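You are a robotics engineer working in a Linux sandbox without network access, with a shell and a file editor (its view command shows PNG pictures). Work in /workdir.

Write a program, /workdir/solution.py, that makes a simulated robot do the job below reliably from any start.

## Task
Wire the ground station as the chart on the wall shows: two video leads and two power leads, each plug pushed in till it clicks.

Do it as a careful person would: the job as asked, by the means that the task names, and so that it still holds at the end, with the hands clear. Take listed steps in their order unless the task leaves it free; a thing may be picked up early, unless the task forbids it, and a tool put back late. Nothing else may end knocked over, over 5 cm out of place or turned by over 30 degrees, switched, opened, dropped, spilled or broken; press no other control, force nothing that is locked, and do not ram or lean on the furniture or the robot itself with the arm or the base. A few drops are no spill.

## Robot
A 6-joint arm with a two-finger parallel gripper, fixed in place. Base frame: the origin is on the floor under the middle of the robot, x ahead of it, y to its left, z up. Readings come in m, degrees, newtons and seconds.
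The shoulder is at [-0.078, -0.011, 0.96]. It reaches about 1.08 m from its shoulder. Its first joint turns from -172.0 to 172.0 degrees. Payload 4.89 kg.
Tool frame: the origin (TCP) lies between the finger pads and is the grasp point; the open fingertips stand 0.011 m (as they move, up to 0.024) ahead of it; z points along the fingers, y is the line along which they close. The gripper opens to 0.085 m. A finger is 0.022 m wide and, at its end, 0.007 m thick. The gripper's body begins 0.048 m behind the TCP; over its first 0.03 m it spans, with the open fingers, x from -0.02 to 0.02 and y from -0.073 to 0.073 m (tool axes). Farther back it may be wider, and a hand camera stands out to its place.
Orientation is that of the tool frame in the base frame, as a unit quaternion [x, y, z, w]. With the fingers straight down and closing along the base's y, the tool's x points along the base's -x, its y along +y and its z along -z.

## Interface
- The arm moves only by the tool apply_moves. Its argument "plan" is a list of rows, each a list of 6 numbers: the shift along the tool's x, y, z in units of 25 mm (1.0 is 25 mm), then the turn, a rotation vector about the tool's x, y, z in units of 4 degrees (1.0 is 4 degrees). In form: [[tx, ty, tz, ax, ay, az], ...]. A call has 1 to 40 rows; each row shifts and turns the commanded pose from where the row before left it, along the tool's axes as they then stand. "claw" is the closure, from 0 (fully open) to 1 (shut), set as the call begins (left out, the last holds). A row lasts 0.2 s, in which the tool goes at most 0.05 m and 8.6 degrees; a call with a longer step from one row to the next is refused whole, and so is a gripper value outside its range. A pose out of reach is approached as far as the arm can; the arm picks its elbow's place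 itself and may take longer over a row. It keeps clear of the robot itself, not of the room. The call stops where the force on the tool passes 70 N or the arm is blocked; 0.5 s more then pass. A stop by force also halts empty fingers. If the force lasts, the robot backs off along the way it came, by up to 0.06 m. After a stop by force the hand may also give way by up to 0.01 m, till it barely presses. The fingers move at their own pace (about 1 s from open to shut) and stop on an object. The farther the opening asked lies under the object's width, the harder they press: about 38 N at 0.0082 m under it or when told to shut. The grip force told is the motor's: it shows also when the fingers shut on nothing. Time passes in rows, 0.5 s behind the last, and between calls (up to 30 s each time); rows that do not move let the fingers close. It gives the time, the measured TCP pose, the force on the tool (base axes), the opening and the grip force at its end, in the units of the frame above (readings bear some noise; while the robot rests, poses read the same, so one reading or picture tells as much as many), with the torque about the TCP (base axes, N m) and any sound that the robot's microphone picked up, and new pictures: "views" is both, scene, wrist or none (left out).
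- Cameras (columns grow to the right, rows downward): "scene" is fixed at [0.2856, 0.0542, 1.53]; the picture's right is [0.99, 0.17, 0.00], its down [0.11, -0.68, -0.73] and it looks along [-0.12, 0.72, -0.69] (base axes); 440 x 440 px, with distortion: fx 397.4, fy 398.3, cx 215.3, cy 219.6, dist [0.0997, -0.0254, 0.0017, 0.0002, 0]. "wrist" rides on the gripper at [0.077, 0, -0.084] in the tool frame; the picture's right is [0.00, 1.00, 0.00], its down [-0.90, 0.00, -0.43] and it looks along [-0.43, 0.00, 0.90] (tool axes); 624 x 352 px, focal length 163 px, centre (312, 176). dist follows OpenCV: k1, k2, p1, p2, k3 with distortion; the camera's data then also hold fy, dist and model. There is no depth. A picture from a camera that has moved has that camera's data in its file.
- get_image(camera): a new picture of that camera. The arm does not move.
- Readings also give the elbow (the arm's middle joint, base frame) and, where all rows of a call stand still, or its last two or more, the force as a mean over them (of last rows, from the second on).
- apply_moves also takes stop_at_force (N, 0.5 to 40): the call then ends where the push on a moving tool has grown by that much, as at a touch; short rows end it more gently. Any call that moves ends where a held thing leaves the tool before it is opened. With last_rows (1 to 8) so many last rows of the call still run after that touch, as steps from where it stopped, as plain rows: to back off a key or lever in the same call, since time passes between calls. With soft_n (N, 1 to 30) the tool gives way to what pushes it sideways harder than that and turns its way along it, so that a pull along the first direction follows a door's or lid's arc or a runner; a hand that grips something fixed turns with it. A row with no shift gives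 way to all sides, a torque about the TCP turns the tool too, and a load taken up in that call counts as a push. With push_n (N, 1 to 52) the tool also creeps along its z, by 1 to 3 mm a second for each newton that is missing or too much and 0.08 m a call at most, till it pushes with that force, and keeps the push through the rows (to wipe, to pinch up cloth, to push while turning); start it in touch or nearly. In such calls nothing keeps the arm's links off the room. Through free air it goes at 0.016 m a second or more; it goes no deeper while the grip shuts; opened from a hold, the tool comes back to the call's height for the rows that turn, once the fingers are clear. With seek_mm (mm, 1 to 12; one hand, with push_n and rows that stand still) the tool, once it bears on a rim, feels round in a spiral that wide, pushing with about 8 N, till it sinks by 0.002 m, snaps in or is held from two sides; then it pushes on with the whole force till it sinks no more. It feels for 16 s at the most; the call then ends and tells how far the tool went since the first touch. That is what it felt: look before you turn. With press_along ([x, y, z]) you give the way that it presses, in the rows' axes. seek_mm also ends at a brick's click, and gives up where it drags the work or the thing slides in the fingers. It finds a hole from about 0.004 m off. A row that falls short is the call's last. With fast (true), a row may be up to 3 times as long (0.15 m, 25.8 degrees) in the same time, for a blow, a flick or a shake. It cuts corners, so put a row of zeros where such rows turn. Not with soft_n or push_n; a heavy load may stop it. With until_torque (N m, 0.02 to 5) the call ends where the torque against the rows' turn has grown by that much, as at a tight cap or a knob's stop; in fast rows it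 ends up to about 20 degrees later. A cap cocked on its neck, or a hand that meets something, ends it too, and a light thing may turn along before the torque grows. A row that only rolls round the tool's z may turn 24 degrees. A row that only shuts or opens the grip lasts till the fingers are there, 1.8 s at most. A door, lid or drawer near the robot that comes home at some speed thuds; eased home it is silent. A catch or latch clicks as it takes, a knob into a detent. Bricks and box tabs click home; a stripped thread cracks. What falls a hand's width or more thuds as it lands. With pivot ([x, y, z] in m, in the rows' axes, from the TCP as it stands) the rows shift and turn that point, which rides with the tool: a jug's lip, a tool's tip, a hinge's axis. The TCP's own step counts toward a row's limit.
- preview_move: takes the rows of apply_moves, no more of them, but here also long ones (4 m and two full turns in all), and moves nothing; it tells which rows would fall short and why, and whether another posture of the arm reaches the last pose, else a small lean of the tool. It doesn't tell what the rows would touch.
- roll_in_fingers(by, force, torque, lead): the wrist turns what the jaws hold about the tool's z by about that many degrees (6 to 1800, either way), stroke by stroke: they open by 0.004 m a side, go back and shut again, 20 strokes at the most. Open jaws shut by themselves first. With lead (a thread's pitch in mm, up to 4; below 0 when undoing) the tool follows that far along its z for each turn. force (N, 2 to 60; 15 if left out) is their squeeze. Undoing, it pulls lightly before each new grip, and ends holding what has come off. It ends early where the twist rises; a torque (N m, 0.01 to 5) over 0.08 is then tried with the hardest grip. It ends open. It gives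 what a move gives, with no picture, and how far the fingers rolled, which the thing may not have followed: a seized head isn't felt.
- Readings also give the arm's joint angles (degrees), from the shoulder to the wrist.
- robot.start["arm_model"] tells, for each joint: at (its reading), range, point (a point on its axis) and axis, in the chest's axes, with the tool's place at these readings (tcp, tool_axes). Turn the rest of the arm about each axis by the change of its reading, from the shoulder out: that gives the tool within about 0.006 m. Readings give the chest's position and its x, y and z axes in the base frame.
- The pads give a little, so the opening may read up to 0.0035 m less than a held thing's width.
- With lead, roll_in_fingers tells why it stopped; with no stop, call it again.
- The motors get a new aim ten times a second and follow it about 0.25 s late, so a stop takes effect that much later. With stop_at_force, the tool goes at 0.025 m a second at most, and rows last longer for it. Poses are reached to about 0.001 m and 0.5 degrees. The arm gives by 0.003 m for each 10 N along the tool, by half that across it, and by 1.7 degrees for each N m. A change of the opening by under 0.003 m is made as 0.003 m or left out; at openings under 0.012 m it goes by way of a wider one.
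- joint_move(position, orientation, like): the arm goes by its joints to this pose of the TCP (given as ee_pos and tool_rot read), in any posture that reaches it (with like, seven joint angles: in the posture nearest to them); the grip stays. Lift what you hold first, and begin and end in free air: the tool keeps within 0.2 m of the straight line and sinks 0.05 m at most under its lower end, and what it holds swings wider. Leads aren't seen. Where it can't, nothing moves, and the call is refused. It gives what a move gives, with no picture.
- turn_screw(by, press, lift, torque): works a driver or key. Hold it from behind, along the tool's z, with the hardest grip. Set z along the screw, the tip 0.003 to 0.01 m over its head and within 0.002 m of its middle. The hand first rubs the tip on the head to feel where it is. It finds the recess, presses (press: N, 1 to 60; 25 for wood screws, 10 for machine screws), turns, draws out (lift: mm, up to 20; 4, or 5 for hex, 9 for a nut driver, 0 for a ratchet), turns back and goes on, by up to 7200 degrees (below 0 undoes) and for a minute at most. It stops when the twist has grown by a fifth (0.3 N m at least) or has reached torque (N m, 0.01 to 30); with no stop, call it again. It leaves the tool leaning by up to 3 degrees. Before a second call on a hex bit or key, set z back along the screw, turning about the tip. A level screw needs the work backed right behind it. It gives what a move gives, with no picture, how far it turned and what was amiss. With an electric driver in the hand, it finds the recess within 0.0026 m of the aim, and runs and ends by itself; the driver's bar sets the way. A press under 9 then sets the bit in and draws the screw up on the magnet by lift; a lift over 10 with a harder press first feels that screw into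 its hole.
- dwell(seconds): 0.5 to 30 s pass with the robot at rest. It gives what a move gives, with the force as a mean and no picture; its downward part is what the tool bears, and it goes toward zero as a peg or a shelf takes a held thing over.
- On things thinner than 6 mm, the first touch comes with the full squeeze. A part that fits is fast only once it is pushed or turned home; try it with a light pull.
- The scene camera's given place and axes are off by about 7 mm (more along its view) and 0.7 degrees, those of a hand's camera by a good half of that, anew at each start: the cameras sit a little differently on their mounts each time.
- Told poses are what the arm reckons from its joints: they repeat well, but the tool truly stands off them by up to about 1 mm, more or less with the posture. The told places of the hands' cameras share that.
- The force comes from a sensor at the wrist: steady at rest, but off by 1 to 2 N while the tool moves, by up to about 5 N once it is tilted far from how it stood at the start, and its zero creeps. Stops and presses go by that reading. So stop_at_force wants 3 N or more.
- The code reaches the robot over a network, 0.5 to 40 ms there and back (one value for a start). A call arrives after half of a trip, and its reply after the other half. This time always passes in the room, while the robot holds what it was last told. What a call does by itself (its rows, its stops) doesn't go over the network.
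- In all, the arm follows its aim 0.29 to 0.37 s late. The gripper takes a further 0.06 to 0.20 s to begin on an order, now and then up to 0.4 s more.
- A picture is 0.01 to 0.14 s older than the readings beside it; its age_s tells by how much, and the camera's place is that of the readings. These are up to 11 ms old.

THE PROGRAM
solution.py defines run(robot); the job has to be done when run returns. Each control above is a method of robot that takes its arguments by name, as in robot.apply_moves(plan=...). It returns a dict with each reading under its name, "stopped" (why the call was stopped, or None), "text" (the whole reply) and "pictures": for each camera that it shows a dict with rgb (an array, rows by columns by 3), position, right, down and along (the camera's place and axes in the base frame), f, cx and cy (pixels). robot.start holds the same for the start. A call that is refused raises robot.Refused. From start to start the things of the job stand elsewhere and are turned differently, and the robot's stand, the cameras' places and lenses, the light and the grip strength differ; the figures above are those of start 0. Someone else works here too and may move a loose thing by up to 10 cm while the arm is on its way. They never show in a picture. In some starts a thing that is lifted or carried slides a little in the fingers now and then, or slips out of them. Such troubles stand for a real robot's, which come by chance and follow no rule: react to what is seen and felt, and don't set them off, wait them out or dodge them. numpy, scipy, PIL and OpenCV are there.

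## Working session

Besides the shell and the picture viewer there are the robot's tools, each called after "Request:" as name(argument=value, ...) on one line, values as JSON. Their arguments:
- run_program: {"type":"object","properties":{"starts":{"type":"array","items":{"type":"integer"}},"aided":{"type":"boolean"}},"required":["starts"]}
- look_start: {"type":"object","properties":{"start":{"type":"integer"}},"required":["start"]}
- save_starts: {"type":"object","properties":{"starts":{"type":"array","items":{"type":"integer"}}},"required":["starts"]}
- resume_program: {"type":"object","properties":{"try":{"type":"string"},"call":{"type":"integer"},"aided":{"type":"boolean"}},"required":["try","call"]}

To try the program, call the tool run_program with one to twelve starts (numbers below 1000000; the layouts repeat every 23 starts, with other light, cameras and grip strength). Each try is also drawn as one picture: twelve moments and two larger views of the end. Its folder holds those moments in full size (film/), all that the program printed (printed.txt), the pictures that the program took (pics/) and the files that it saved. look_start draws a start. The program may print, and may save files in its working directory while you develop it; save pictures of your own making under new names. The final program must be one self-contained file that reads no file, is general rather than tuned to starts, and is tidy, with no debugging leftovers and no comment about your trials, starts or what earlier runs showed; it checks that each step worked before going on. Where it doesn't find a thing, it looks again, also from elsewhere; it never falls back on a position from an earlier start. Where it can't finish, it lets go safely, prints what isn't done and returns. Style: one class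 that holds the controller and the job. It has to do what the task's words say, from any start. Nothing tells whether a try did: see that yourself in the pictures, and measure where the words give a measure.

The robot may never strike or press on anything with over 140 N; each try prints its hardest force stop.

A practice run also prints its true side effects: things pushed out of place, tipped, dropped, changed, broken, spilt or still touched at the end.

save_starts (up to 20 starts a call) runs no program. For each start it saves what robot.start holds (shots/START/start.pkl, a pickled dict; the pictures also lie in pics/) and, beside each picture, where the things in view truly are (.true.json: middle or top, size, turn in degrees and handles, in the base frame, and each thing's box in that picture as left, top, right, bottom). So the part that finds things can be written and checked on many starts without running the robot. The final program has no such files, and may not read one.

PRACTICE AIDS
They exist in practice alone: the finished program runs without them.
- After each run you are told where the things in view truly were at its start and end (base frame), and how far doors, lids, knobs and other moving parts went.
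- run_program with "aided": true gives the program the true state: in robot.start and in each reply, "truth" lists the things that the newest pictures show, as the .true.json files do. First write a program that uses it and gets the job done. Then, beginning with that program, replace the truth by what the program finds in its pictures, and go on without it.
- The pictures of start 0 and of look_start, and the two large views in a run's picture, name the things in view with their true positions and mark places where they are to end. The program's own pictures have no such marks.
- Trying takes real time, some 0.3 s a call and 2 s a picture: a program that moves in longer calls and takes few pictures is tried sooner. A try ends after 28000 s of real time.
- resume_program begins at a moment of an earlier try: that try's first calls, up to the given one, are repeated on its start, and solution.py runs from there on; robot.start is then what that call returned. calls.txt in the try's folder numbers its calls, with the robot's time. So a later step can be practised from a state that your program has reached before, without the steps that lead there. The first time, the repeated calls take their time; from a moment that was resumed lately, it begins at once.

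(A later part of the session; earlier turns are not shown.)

View /workdir/v/a.png

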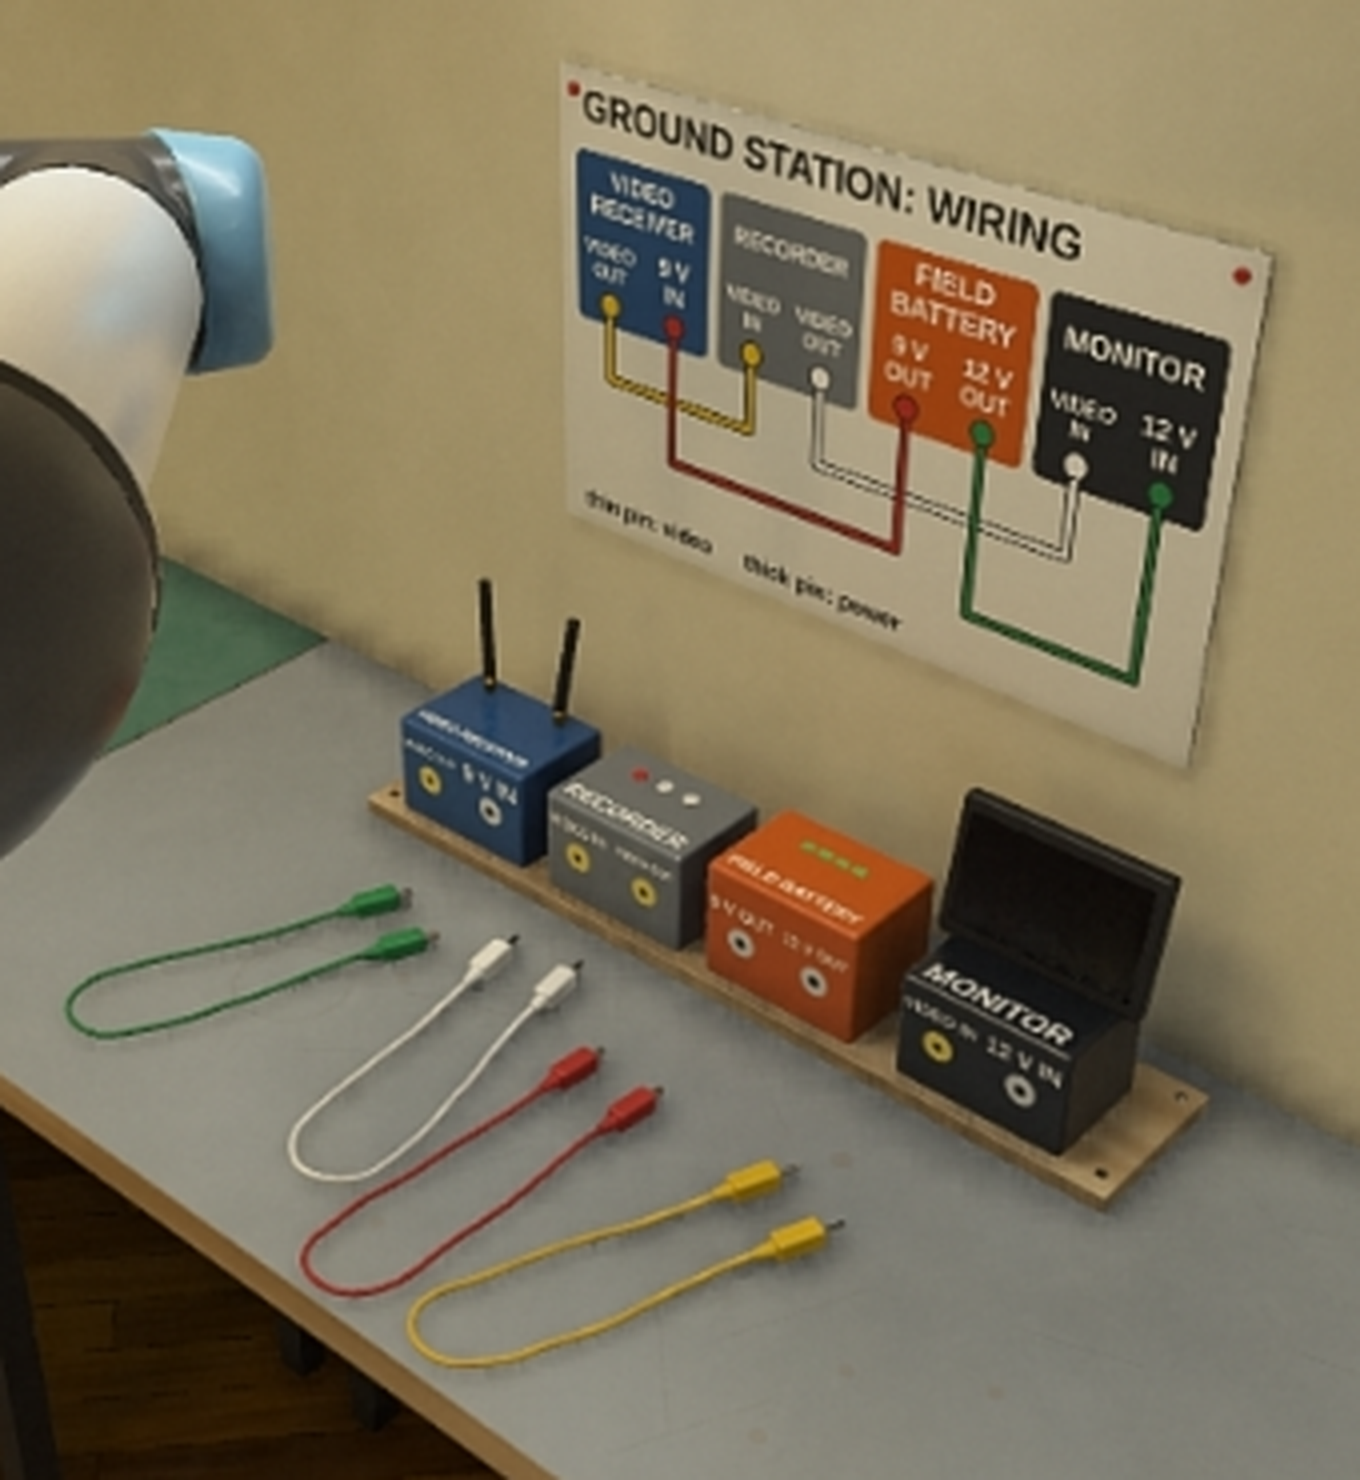

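```bash
cd /workdir; mkdir -p dev; cat > dev/util.py <<'E'
import numpy as np, cv2, pickle, json
def ray(p,uv):
    uv=np.atleast_2d(np.array(uv,float))
    K=np.array([[p['f'],0,p['cx']],[0,p.get('fy',p['f']),p['cy']],[0,0,1]])
    n=cv2.undistortPoints(uv[:,None,:],K,np.array(p.get('dist',np.zeros(5)),float))[:,0]
    return n[:,:1]*np.array(p['right'])+n[:,1:]*np.array(p['down'])+np.array(p['along'])
def onz(p,uv,z):
    d=ray(p,uv); o=np.array(p['position'])
    return o+d*((z-o[2])/d[:,2:])
E
python3 -c "
import sys; sys.path.insert(0,'dev')
from util import *
d=pickle.load(open('shots/4/start.pkl','rb')); p=d['pictures']['scene']
z=lambda x,y:(x/4+60-.5,y/4+30-.5)
print(onz(p,[z(368,806),z(1105,1210),z(1208,1105)],0.74))
print(onz(p,[z(405,808),z(525,865),z(550,880),z(680,948),z(708,963),z(853,1040),z(897,1065),z(1058,1152)],0.75))
print(onz(p,[z(430,780),z(490,811),z(577,857),z(643,891),z(740,942),z(813,981),z(937,1046),z(1019,1090)],0.785))
print(onz(p,[z(375,903),z(403,945)],0.75))
print(onz(p,[z(0,1075),z(555,1478),z(328,643),z(1358,1155)],0.74))
"
```

```text
[[0.08200375 0.96712439 0.74      ]
 [0.48076419 0.55974323 0.74      ]
 [0.55755162 0.63832493 0.74      ]]
[[0.10731357 0.94817321 0.75      ]
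 [0.18423903 0.87823146 0.75      ]
 [0.19947168 0.8609154  0.75      ]
 [0.27522058 0.78567459 0.75      ]
 [0.29070914 0.76993539 0.75      ]
 [0.36674876 0.69346664 0.75      ]
 [0.38826382 0.67023156 0.75      ]
 [0.46269783 0.59427877 0.75      ]]
[[0.12534891 0.92715474 0.785     ]
 [0.16325569 0.88899893 0.785     ]
 [0.21562171 0.83517113 0.785     ]
 [0.25347081 0.79728294 0.785     ]
 [0.30620764 0.74346427 0.785     ]
 [0.34372494 0.70458466 0.785     ]
 [0.40376441 0.6436898  0.785     ]
 [0.44083696 0.60516195 0.785     ]]
[[0.0901695  0.84379049 0.75      ]
 [0.10810109 0.79971383 0.75      ]]
[[-0.11767821  0.70796903  0.74      ]
 [ 0.18408572  0.40208042  0.74      ]
 [ 0.04672665  1.18691619  0.74      ]
 [ 0.62653872  0.59430619  0.74      ]]
```

Request:
save_starts(starts=[20,21,22,23,24,25,26,27,28,29,30,31,32,33,34,35,36,37,38,39])

```text
shots/20: start.pkl, pics/000_scene.true.json, pics/000_wrist.true.json
shots/21: start.pkl, pics/000_scene.true.json, pics/000_wrist.true.json
shots/22: start.pkl, pics/000_scene.true.json, pics/000_wrist.true.json
shots/23: start.pkl, pics/000_scene.true.json, pics/000_wrist.true.json
shots/24: start.pkl, pics/000_scene.true.json, pics/000_wrist.true.json
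shots/25: start.pkl, pics/000_scene.true.json, pics/000_wrist.true.json
shots/26: start.pkl, pics/000_scene.true.json, pics/000_wrist.true.json
shots/27: start.pkl, pics/000_scene.true.json, pics/000_wrist.true.json
shots/28: start.pkl, pics/000_scene.true.json, pics/000_wrist.true.json
shots/29: start.pkl, pics/000_scene.true.json, pics/000_wrist.true.json
shots/30: start.pkl, pics/000_scene.true.json, pics/000_wrist.true.json
shots/31: start.pkl, pics/000_scene.true.json, pics/000_wrist.true.json
shots/32: start.pkl, pics/000_scene.true.json, pics/000_wrist.true.json
shots/33: start.pkl, pics/000_scene.true.json, pics/000_wrist.true.json
shots/34: start.pkl, pics/000_scene.true.json, pics/000_wrist.true.json
shots/35: start.pkl, pics/000_scene.true.json, pics/000_wrist.true.json
shots/36: start.pkl, pics/000_scene.true.json, pics/000_wrist.true.json
shots/37: start.pkl, pics/000_scene.true.json, pics/000_wrist.true.json
shots/38: start.pkl, pics/000_scene.true.json, pics/000_wrist.true.json
shots/39: start.pkl, pics/000_scene.true.json, pics/000_wrist.true.json
```

```bash
cd /workdir; cat > dev/base.py <<'E'
import numpy as np, pickle, cv2, os, time
from scipy.spatial.transform import Rotation as Rot
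class Base:
    def __init__(s, robot):
        s.r=robot; s.take(robot.start); s.cp=s.p.copy(); s.cR=s.R.copy(); s.log=[]
    def take(s,o):
        s.o=o; s.p=np.array(o['ee_pos'],float); s.R=Rot.from_quat(o['tool_rot']).as_matrix(); return o
    def rows(s,p,R,step=0.03,ang=7,p0=None,R0=None):
        p0=s.cp if p0 is None else p0; R0=s.cR if R0 is None else R0
        rv=Rot.from_matrix(R0.T@R).as_rotvec()
        n=int(max(1,np.ceil(np.linalg.norm(p-p0)/step),np.ceil(np.degrees(np.linalg.norm(rv))/ang)))
        out=[]
        for k in range(n):
            Rk=R0@Rot.from_rotvec(rv*k/n).as_matrix()
            out.append([*(Rk.T@(p-p0)/n/0.025),*(np.degrees(rv)/n/4)])
        return [[float(x) for x in r] for r in out]
    def go(s,p,R=None,step=0.03,ang=7,still=0,**kw):
        R=s.cR if R is None else R; p=np.array(p,float)
        o=s.take(s.r.apply_moves(plan=s.rows(p,R,step,ang)+[[0]*6]*still,**kw))
        s.cp,s.cR=p.copy(),R.copy()
        if o['stopped']: s.cp,s.cR=s.p.copy(),s.R.copy()
        print('go',np.round(p,4),'err mm',np.round((s.p-p)*1000,1),'deg',np.round(np.degrees(Rot.from_matrix(s.R@R.T).as_rotvec()),2),'F',o['force'],'w',o['gripper_width'],o['finger_force'],o['stopped'],o.get('sound'),o['joint angles'],o['clock'])
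        s.log.append(o)
        return o
    def save(s,name='log.pkl'):
        pickle.dump([dict(o) for o in s.log],open(name,'wb'))
def tool(yaw,tilt):
    n=np.array([np.cos(np.radians(yaw)),np.sin(np.radians(yaw)),0]); t=np.radians(tilt)
    z=n*np.sin(t)+np.array([0,0,-1])*np.cos(t); x=-n*np.cos(t)+np.array([0,0,-1])*np.sin(t)
    return np.column_stack([x,np.cross(z,x),z])
E
cat > dev/e1.py <<'E'
def run(robot):
    b=Base(robot); print(os.getcwd(), os.path.exists('/workdir/dev'))
    a=np.array([0.125,0.927,0.785]); e=np.array([0.441,0.605,0.785]); u=(e-a)/np.linalg.norm(e-a); n=np.array([-u[1],u[0],0]); yaw=np.degrees(np.arctan2(n[1],n[0]))
    Z=np.array([0,0,1.]); c=(a+e)/2
    b.go(c-n*0.15+Z*0.2,tool(yaw,0),views='both'); print(b.o['text'], b.o.keys())
    b.go(c-n*0.15+Z*0.1,tool(yaw,-15),views='wrist')
    b.go(c-n*0.12+Z*0.06,tool(yaw,25),views='both')
    for k,d in enumerate([0.027,0.155,0.282,0.42]):
        b.go(a+u*d-n*0.04+Z*0.01,tool(yaw,15),views='both')
    b.go(b.cp,claw=0.85,still=6,views='both')
    b.go(b.cp,claw=1,still=6,views='both')
    b.go(np.array([0.305,0.543,0.82]),tool(22,0),claw=0,views='both')
    b.go(np.array([0.305,0.543,0.78]),tool(22,0),claw=0,views='both')
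    b.save()
E
cat dev/base.py dev/e1.py > solution.py
```

```text
(no output)
```

Request:
run_program(starts=[4], aided=true)

```text
start 4: the program ran to its end; ended at 22 s after 11 calls; force stops 0; side effects: none; picture: runs/004_start4/film.png
truly, at the start (base frame, m): yellow video lead middle [0.197, 0.5, 0.743]; yellow video plug middle [0.296, 0.565, 0.746], turned -68.0 degrees; yellow video plug middle [0.314, 0.522, 0.746], turned -68.0 degrees; white video lead middle [0.11, 0.652, 0.743]; white video plug middle [0.162, 0.759, 0.746], turned -37.0 degrees; white video plug middle [0.198, 0.732, 0.746], turned -37.0 degrees; red power lead middle [0.132, 0.566, 0.743]; red power plug middle [0.205, 0.658, 0.746], turned -50.0 degrees; red power plug middle [0.234, 0.623, 0.746], turned -50.0 degrees; green power lead middle [-0.007, 0.756, 0.743]; green power plug middle [0.091, 0.819, 0.746], turned -69.0 degrees; green power plug middle [0.108, 0.776, 0.746], turned -69.0 degrees
truly, at the end (base frame, m): yellow video lead middle [0.197, 0.5, 0.743]; yellow video plug middle [0.296, 0.565, 0.746], turned -68.0 degrees; yellow video plug middle [0.314, 0.522, 0.746], turned -68.0 degrees; white video lead middle [0.11, 0.652, 0.743]; white video plug middle [0.162, 0.759, 0.746], turned -37.0 degrees; white video plug middle [0.198, 0.732, 0.746], turned -37.0 degrees; red power lead middle [0.132, 0.566, 0.743]; red power plug middle [0.205, 0.658, 0.746], turned -50.0 degrees; red power plug middle [0.234, 0.623, 0.746], turned -50.0 degrees; green power lead middle [-0.007, 0.756, 0.743]; green power plug middle [0.091, 0.819, 0.746], turned -69.0 degrees; green power plug middle [0.108, 0.776, 0.746], turned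 -69.0 degrees
orkdir/runs/004_start4 True
go [0.1759 0.6609 0.985 ] err mm [ 0.8 -0.5  1. ] deg [-0.11 -0.04 -0.05] F [-0.4, -0.2, -0.1] w 0.0853 0.0 None None [68.5, 25.5, 0.0, 81.6, 107.0, 90.0, 24.1] 3.0
clock: 3.0
ee_pos: [0.1767, 0.6604, 0.986]
tool_rot: [-0.378, 0.926, -0.001, 0.0]
force: [-0.4, -0.2, -0.1]
torque: [0.03, -0.06, -0.01]
gripper_width: 0.0853
finger_force: 0.0
joint angles: [68.5, 25.5, 0.0, 81.6, 107.0, 90.0, 24.1]
elbow: [0.1209, 0.173, 1.3441]
joints allow a turn about the tool's z of: [150.0, -200.0]
chest position: [-0.0001, 0.0001, 0.96]
chest axes: [[1.0, -0.0001, 0.0], [0.0001, 1.0, 0.0], [0.0, 0.0, 1.0]] dict_keys(['stopped', 'text', 'clock', 'ee_pos', 'tool_rot', 'force', 'torque', 'gripper_width', 'finger_force', 'joint angles', 'elbow', "joints allow a turn about the tool's z of", 'chest position', 'chest axes', 'truth', 'pictures'])
go [0.1759 0.6609 0.885 ] err mm [ 0.8 -0.   0.7] deg [ 0.03  0.03 -0.03] F [0.5, -1.4, -0.1] w 0.0853 0.0 None None [66.4, 36.7, 0.0, 76.9, 99.7, 84.4, 21.2] 4.5
go [0.1974 0.6819 0.845 ] err mm [ 0.6 -0.4  0.6] deg [-0.03 -0.23  0.06] F [-0.8, 0.4, 1.4] w 0.0853 0.1 None None [71.4, 34.0, 0.0, 102.7, 159.4, 101.2, 24.6] 6.4
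go [0.1154 0.8797 0.795 ] err mm [ 1.  -0.5  0.7] deg [-0.08 -0.17 -0.15] F [-0.1, -0.1, 1.0] w 0.0853 0.0 None None [80.0, 60.5, 0.0, 53.8, 126.5, 98.9, 34.7] 8.7
go [0.205  0.7884 0.795 ] err mm [ 0.7 -0.7  0.4] deg [ 0.16 -0.2  -0.02] F [-1.0, 0.4, 0.7] w 0.0853 0.0 None None [72.0, 49.5, 0.0, 76.4, 139.6, 97.0, 26.8] 10.4
go [0.294  0.6977 0.795 ] err mm [ 1.1 -0.5  1.6] deg [ 0.16 -0.2  -0.02] F [-0.9, 0.4, 0.9] w 0.0853 0.0 None None [62.4, 42.2, 0.0, 91.4, 148.0, 94.7, 17.5] 12.2
go [0.3906 0.5992 0.795 ] err mm [ 0.9 -0.4  0.9] deg [ 0.16 -0.2  -0.02] F [-0.8, 0.4, 0.9] w 0.0853 0.0 None None [50.3, 37.0, 0.0, 102.1, 154.2, 91.5, 5.7] 13.9
go [0.3906 0.5992 0.795 ] err mm [ 1.2 -0.5  0.6] deg [ 0.16 -0.2  -0.02] F [-0.8, 0.5, 0.7] w 0.0124 0.0 None None [50.3, 37.0, 0.0, 102.0, 154.2, 91.6, 5.7] 17.1
go [0.3906 0.5992 0.795 ] err mm [ 1.1 -0.5  0.6] deg [ 0.16 -0.2  -0.02] F [-1.0, 0.5, 0.5] w 0.0 26.8 None None [50.3, 37.0, 0.0, 102.0, 154.2, 91.6, 5.7] 19.4
go [0.305 0.543 0.82 ] err mm [ 0.6 -0.1  1. ] deg [ 0.16 -0.2  -0.21] F [-0.2, 0.2, 0.1] w 0.0853 0.1 None None [52.7, 27.8, 0.0, 106.4, 134.4, 90.0, 30.8] 20.9
go [0.305 0.543 0.78 ] err mm [ 0.6 -1.1  0.7] deg [ 0.02 -0.11 -0.21] F [-0.3, -0.2, 0.5] w 0.0853 0.0 None None [52.6, 32.0, 0.0, 107.5, 139.5, 90.1, 30.8] 22.1
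```

```bash
cd /workdir; ls runs/004_start4 runs/004_start4/pics; cat runs/004_start4/calls.txt; cat > dev/mont.py <<'E'
import sys
from PIL import Image, ImageDraw
def mont(files,out,cols=2,scale=1.5,crop=None):
    ims=[Image.open(f).convert('RGB') for f in files]
    if crop: ims=[i.crop(crop) for i in ims]
    ims=[i.resize((int(i.width*scale),int(i.height*scale)),Image.LANCZOS) for i in ims]
    w=max(i.width for i in ims); h=max(i.height for i in ims)
    M=Image.new('RGB',(w*cols,h*((len(ims)+cols-1)//cols)))
    for k,i in enumerate(ims):
        ImageDraw.Draw(i).text((3,3),files[k].split('/')[-1],fill=(255,0,255))
        M.paste(i,(w*(k%cols),h*(k//cols)))
    M.save(out)
if __name__=='__main__':
    crop=None
    a=sys.argv[1:]
    if a[3].startswith('crop='): crop=tuple(int(x) for x in a.pop(3)[5:].split(','))
    mont(a[3:],a[0],int(a[1]),float(a[2]),crop)
E
python3 dev/mont.py v/a.png 2 1.5 $(ls runs/004_start4/pics/*wrist.png | sed -n 2,7p);  python3 dev/mont.py v/b.png 2 1.5 $(ls runs/004_start4/pics/*wrist.png | sed -n 8,12p)
```

```text
runs/004_start4:
calls.txt
film
film.png
log.pkl
pics
printed.txt
solution.py

runs/004_start4/pics:
000_scene.json
000_scene.png
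000_wrist.json
000_wrist.png
001_scene.json
001_scene.png
001_wrist.json
001_wrist.png
002_wrist.json
002_wrist.png
003_scene.json
003_scene.png
003_wrist.json
003_wrist.png
004_scene.json
004_scene.png
004_wrist.json
004_wrist.png
005_scene.json
005_scene.png
005_wrist.json
005_wrist.png
006_scene.json
006_scene.png
006_wrist.json
006_wrist.png
007_scene.json
007_scene.png
007_wrist.json
007_wrist.png
008_scene.json
008_scene.png
008_wrist.json
008_wrist.png
009_scene.json
009_scene.png
009_wrist.json
009_wrist.png
010_scene.json
010_scene.png
010_wrist.json
010_wrist.png
011_scene.json
011_scene.png
011_wrist.json
011_wrist.png
1 3.0 s apply_moves
2 4.5 s apply_moves
3 6.4 s apply_moves
4 8.7 s apply_moves
5 10.4 s apply_moves
6 12.2 s apply_moves
7 13.9 s apply_moves
8 17.1 s apply_moves
9 19.4 s apply_moves
10 20.9 s apply_moves
11 22.1 s apply_moves
```

View /workdir/v/a.png

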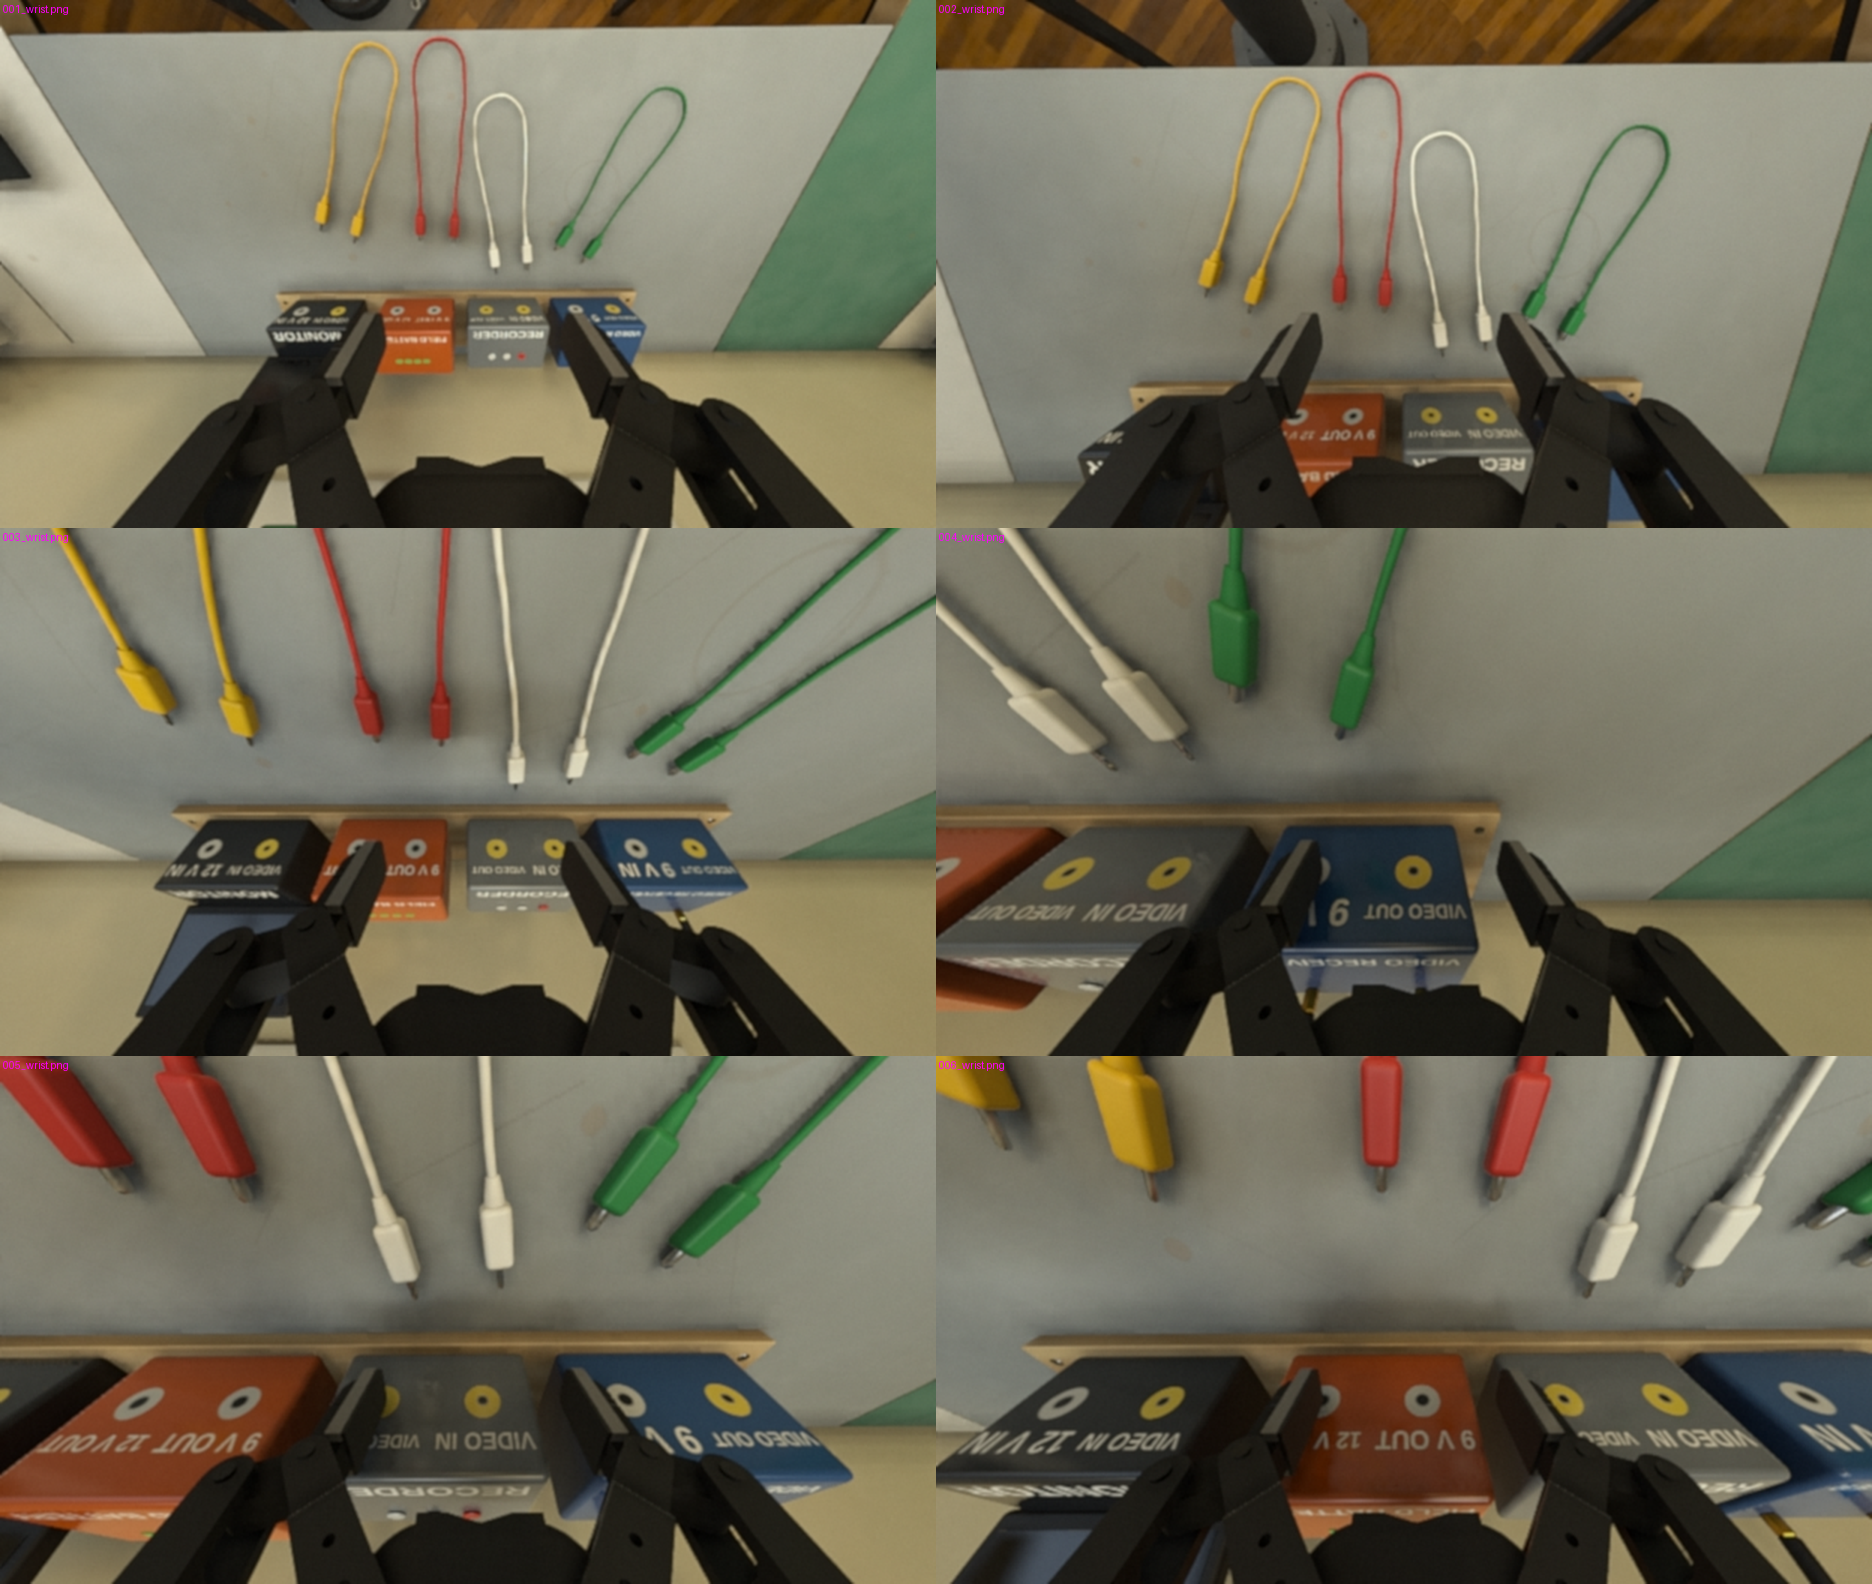

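View /workdir/v/b.png

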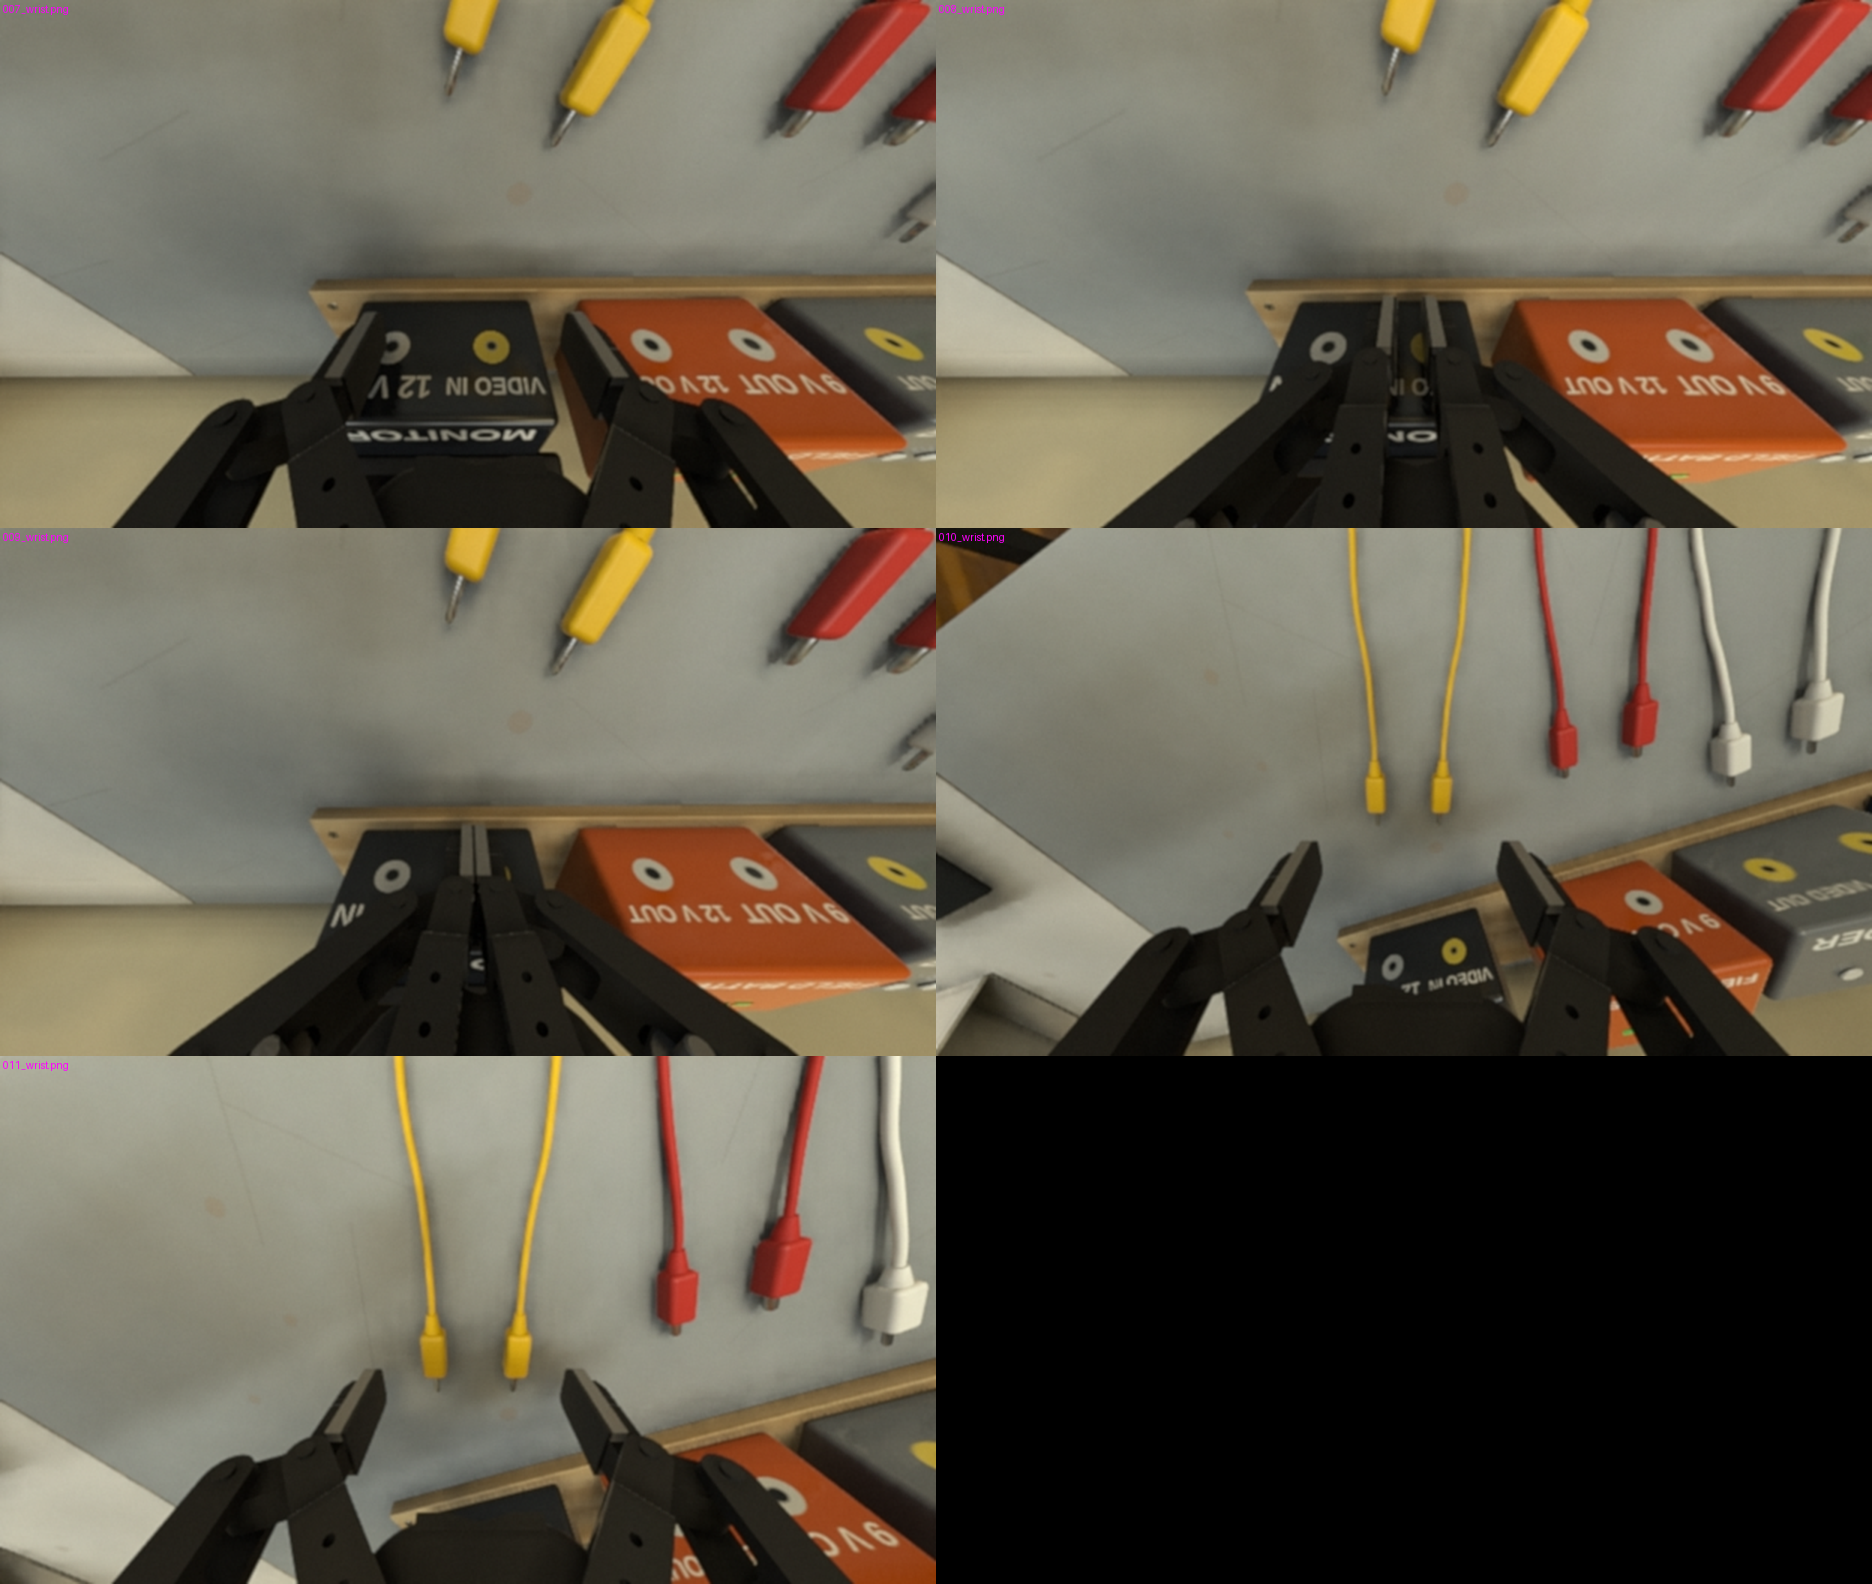

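```bash
cd /workdir; python3 dev/mont.py v/a.png 2 6 crop=250,170,400,290 runs/004_start4/pics/00[4567]_wrist.png; python3 dev/mont.py v/b.png 1 5 crop=260,0,624,120 runs/004_start4/pics/00[67]_wrist.png
python3 -c "
import sys; sys.path.insert(0,'dev')
from util import *
from scipy.spatial.transform import Rotation as Rot
for s in range(24):
    d=pickle.load(open(f'shots/{s}/start.pkl','rb')); p=d['pictures']['wrist']
    R=np.array(d['arm_model']['tool_axes']).T
    C=np.column_stack([p['right'],p['down'],p['along']])
    print(s,np.round(R.T@(p['position']-d['ee_pos'])*1000,1),np.round(Rot.from_matrix(R.T@C).as_euler('xyz',degrees=True),2), p['f'],p['cx'],p['cy'],p['rgb'].shape, p['rgb'].mean((0,1)).round(), d['pictures']['scene']['f'], d['pictures']['scene']['rgb'].shape)
"; python3 dev/mont.py v/c.png 4 2 crop=190,190,430,352 shots/{0,1,2,3,4,5,6,7,8,9,10,11,19,23,24,25}/pics/000_wrist.png
```

```text
0 [ 77.4   0.2 -85.2] [-2.554e+01 -1.000e-02  9.007e+01] 162.9 312.0 176.0 (352, 624, 3) [85. 77. 55.] 397.4 (440, 440, 3)
1 [ 76.7  -0.3 -85.2] [-2.546e+01 -2.000e-02  9.004e+01] 162.9 312.0 176.0 (352, 624, 3) [106. 100.  81.] 565.5 (440, 440, 3)
2 [ 77.    0.4 -85.3] [-2.542e+01 -1.000e-02  9.000e+01] 162.9 312.0 176.0 (352, 624, 3) [98. 91. 75.] 501.3 (440, 440, 3)
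3 [ 77.2   0.7 -85.4] [-2.547e+01  5.000e-02  9.004e+01] 162.9 312.0 176.0 (352, 624, 3) [102.  88.  69.] 587.9 (440, 440, 3)
4 [ 76.6  -0.3 -85.2] [-2.541e+01 -6.000e-02  8.999e+01] 162.9 312.0 176.0 (352, 624, 3) [125. 113.  82.] 587.9 (440, 440, 3)
5 [ 76.9  -0.4 -85.4] [-2.544e+01 -1.000e-02  8.998e+01] 162.9 312.0 176.0 (352, 624, 3) [99. 88. 66.] 587.9 (440, 440, 3)
6 [ 77.   -0.4 -85.2] [-2.543e+01 -1.000e-02  8.997e+01] 162.9 312.0 176.0 (352, 624, 3) [126. 107.  81.] 378.8 (440, 440, 3)
7 [ 77.3   0.1 -85.2] [-2.548e+01 -3.000e-02  9.004e+01] 162.9 312.0 176.0 (352, 624, 3) [87. 80. 59.] 402.9 (440, 440, 3)
8 [ 76.6  -0.8 -85.4] [-2.547e+01 -1.000e-02  9.003e+01] 162.9 312.0 176.0 (352, 624, 3) [96. 87. 64.] 573.8 (440, 440, 3)
9 [ 76.5  -0.4 -85.5] [-2.544e+01 -8.000e-02  9.005e+01] 162.9 312.0 176.0 (352, 624, 3) [101.  88.  66.] 405.6 (440, 440, 3)
10 [ 77.6  -0.2 -85.1] [-2.555e+01 -7.000e-02  9.003e+01] 162.9 312.0 176.0 (352, 624, 3) [115. 101.  79.] 402.6 (440, 440, 3)
11 [ 77.3   0.2 -85.1] [-2.553e+01  2.000e-02  8.999e+01] 162.9 312.0 176.0 (352, 624, 3) [90. 78. 59.] 430.5 (440, 440, 3)
12 [ 76.9   0.7 -85.4] [-25.42   0.    89.99] 162.9 312.0 176.0 (352, 624, 3) [103.  96.  72.] 399.5 (440, 440, 3)
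13 [ 77.3  -0.4 -85.3] [-2.557e+01  6.000e-02  8.998e+01] 162.9 312.0 176.0 (352, 624, 3) [99. 88. 68.] 587.9 (440, 440, 3)
14 [ 76.5   0.6 -85.2] [-2.545e+01 -5.000e-02  8.997e+01] 162.9 312.0 176.0 (352, 624, 3) [121. 108.  75.] 397.6 (440, 440, 3)
15 [ 76.8   0.8 -85.4] [-2.544e+01 -6.000e-02  8.991e+01] 162.9 312.0 176.0 (352, 624, 3) [118. 103.  80.] 412.7 (440, 440, 3)
16 [ 76.5   0.2 -84.7] [-2.553e+01  2.000e-02  9.001e+01] 162.9 312.0 176.0 (352, 624, 3) [108.  90.  68.] 361.3 (440, 440, 3)
17 [ 77.3  -0.3 -85.1] [-2.551e+01  1.000e-02  9.010e+01] 162.9 312.0 176.0 (352, 624, 3) [107.  90.  70.] 382.9 (440, 440, 3)
18 [ 76.5   0.  -85.1] [-2.553e+01  6.000e-02  9.011e+01] 162.9 312.0 176.0 (352, 624, 3) [151. 128. 101.] 388.2 (440, 440, 3)
19 [ 76.6   0.1 -85. ] [-2.550e+01  1.000e-02  8.998e+01] 162.9 312.0 176.0 (352, 624, 3) [102.  91.  67.] 389.9 (440, 440, 3)
20 [ 76.9   0.2 -85.2] [-2.542e+01  6.000e-02  9.000e+01] 162.9 312.0 176.0 (352, 624, 3) [119. 107.  83.] 587.9 (440, 440, 3)
21 [ 77.1  -0.4 -85.5] [-2.538e+01  2.000e-02  9.003e+01] 162.9 312.0 176.0 (352, 624, 3) [118. 104.  87.] 388.5 (440, 440, 3)
22 [ 76.4   0.3 -85.4] [-2.550e+01  3.000e-02  9.004e+01] 162.9 312.0 176.0 (352, 624, 3) [112. 102.  81.] 397.4 (440, 440, 3)
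23 [ 76.5  -0.3 -85.1] [-2.546e+01  3.000e-02  9.001e+01] 162.9 312.0 176.0 (352, 624, 3) [114. 102.  75.] 388.3 (440, 440, 3)
```

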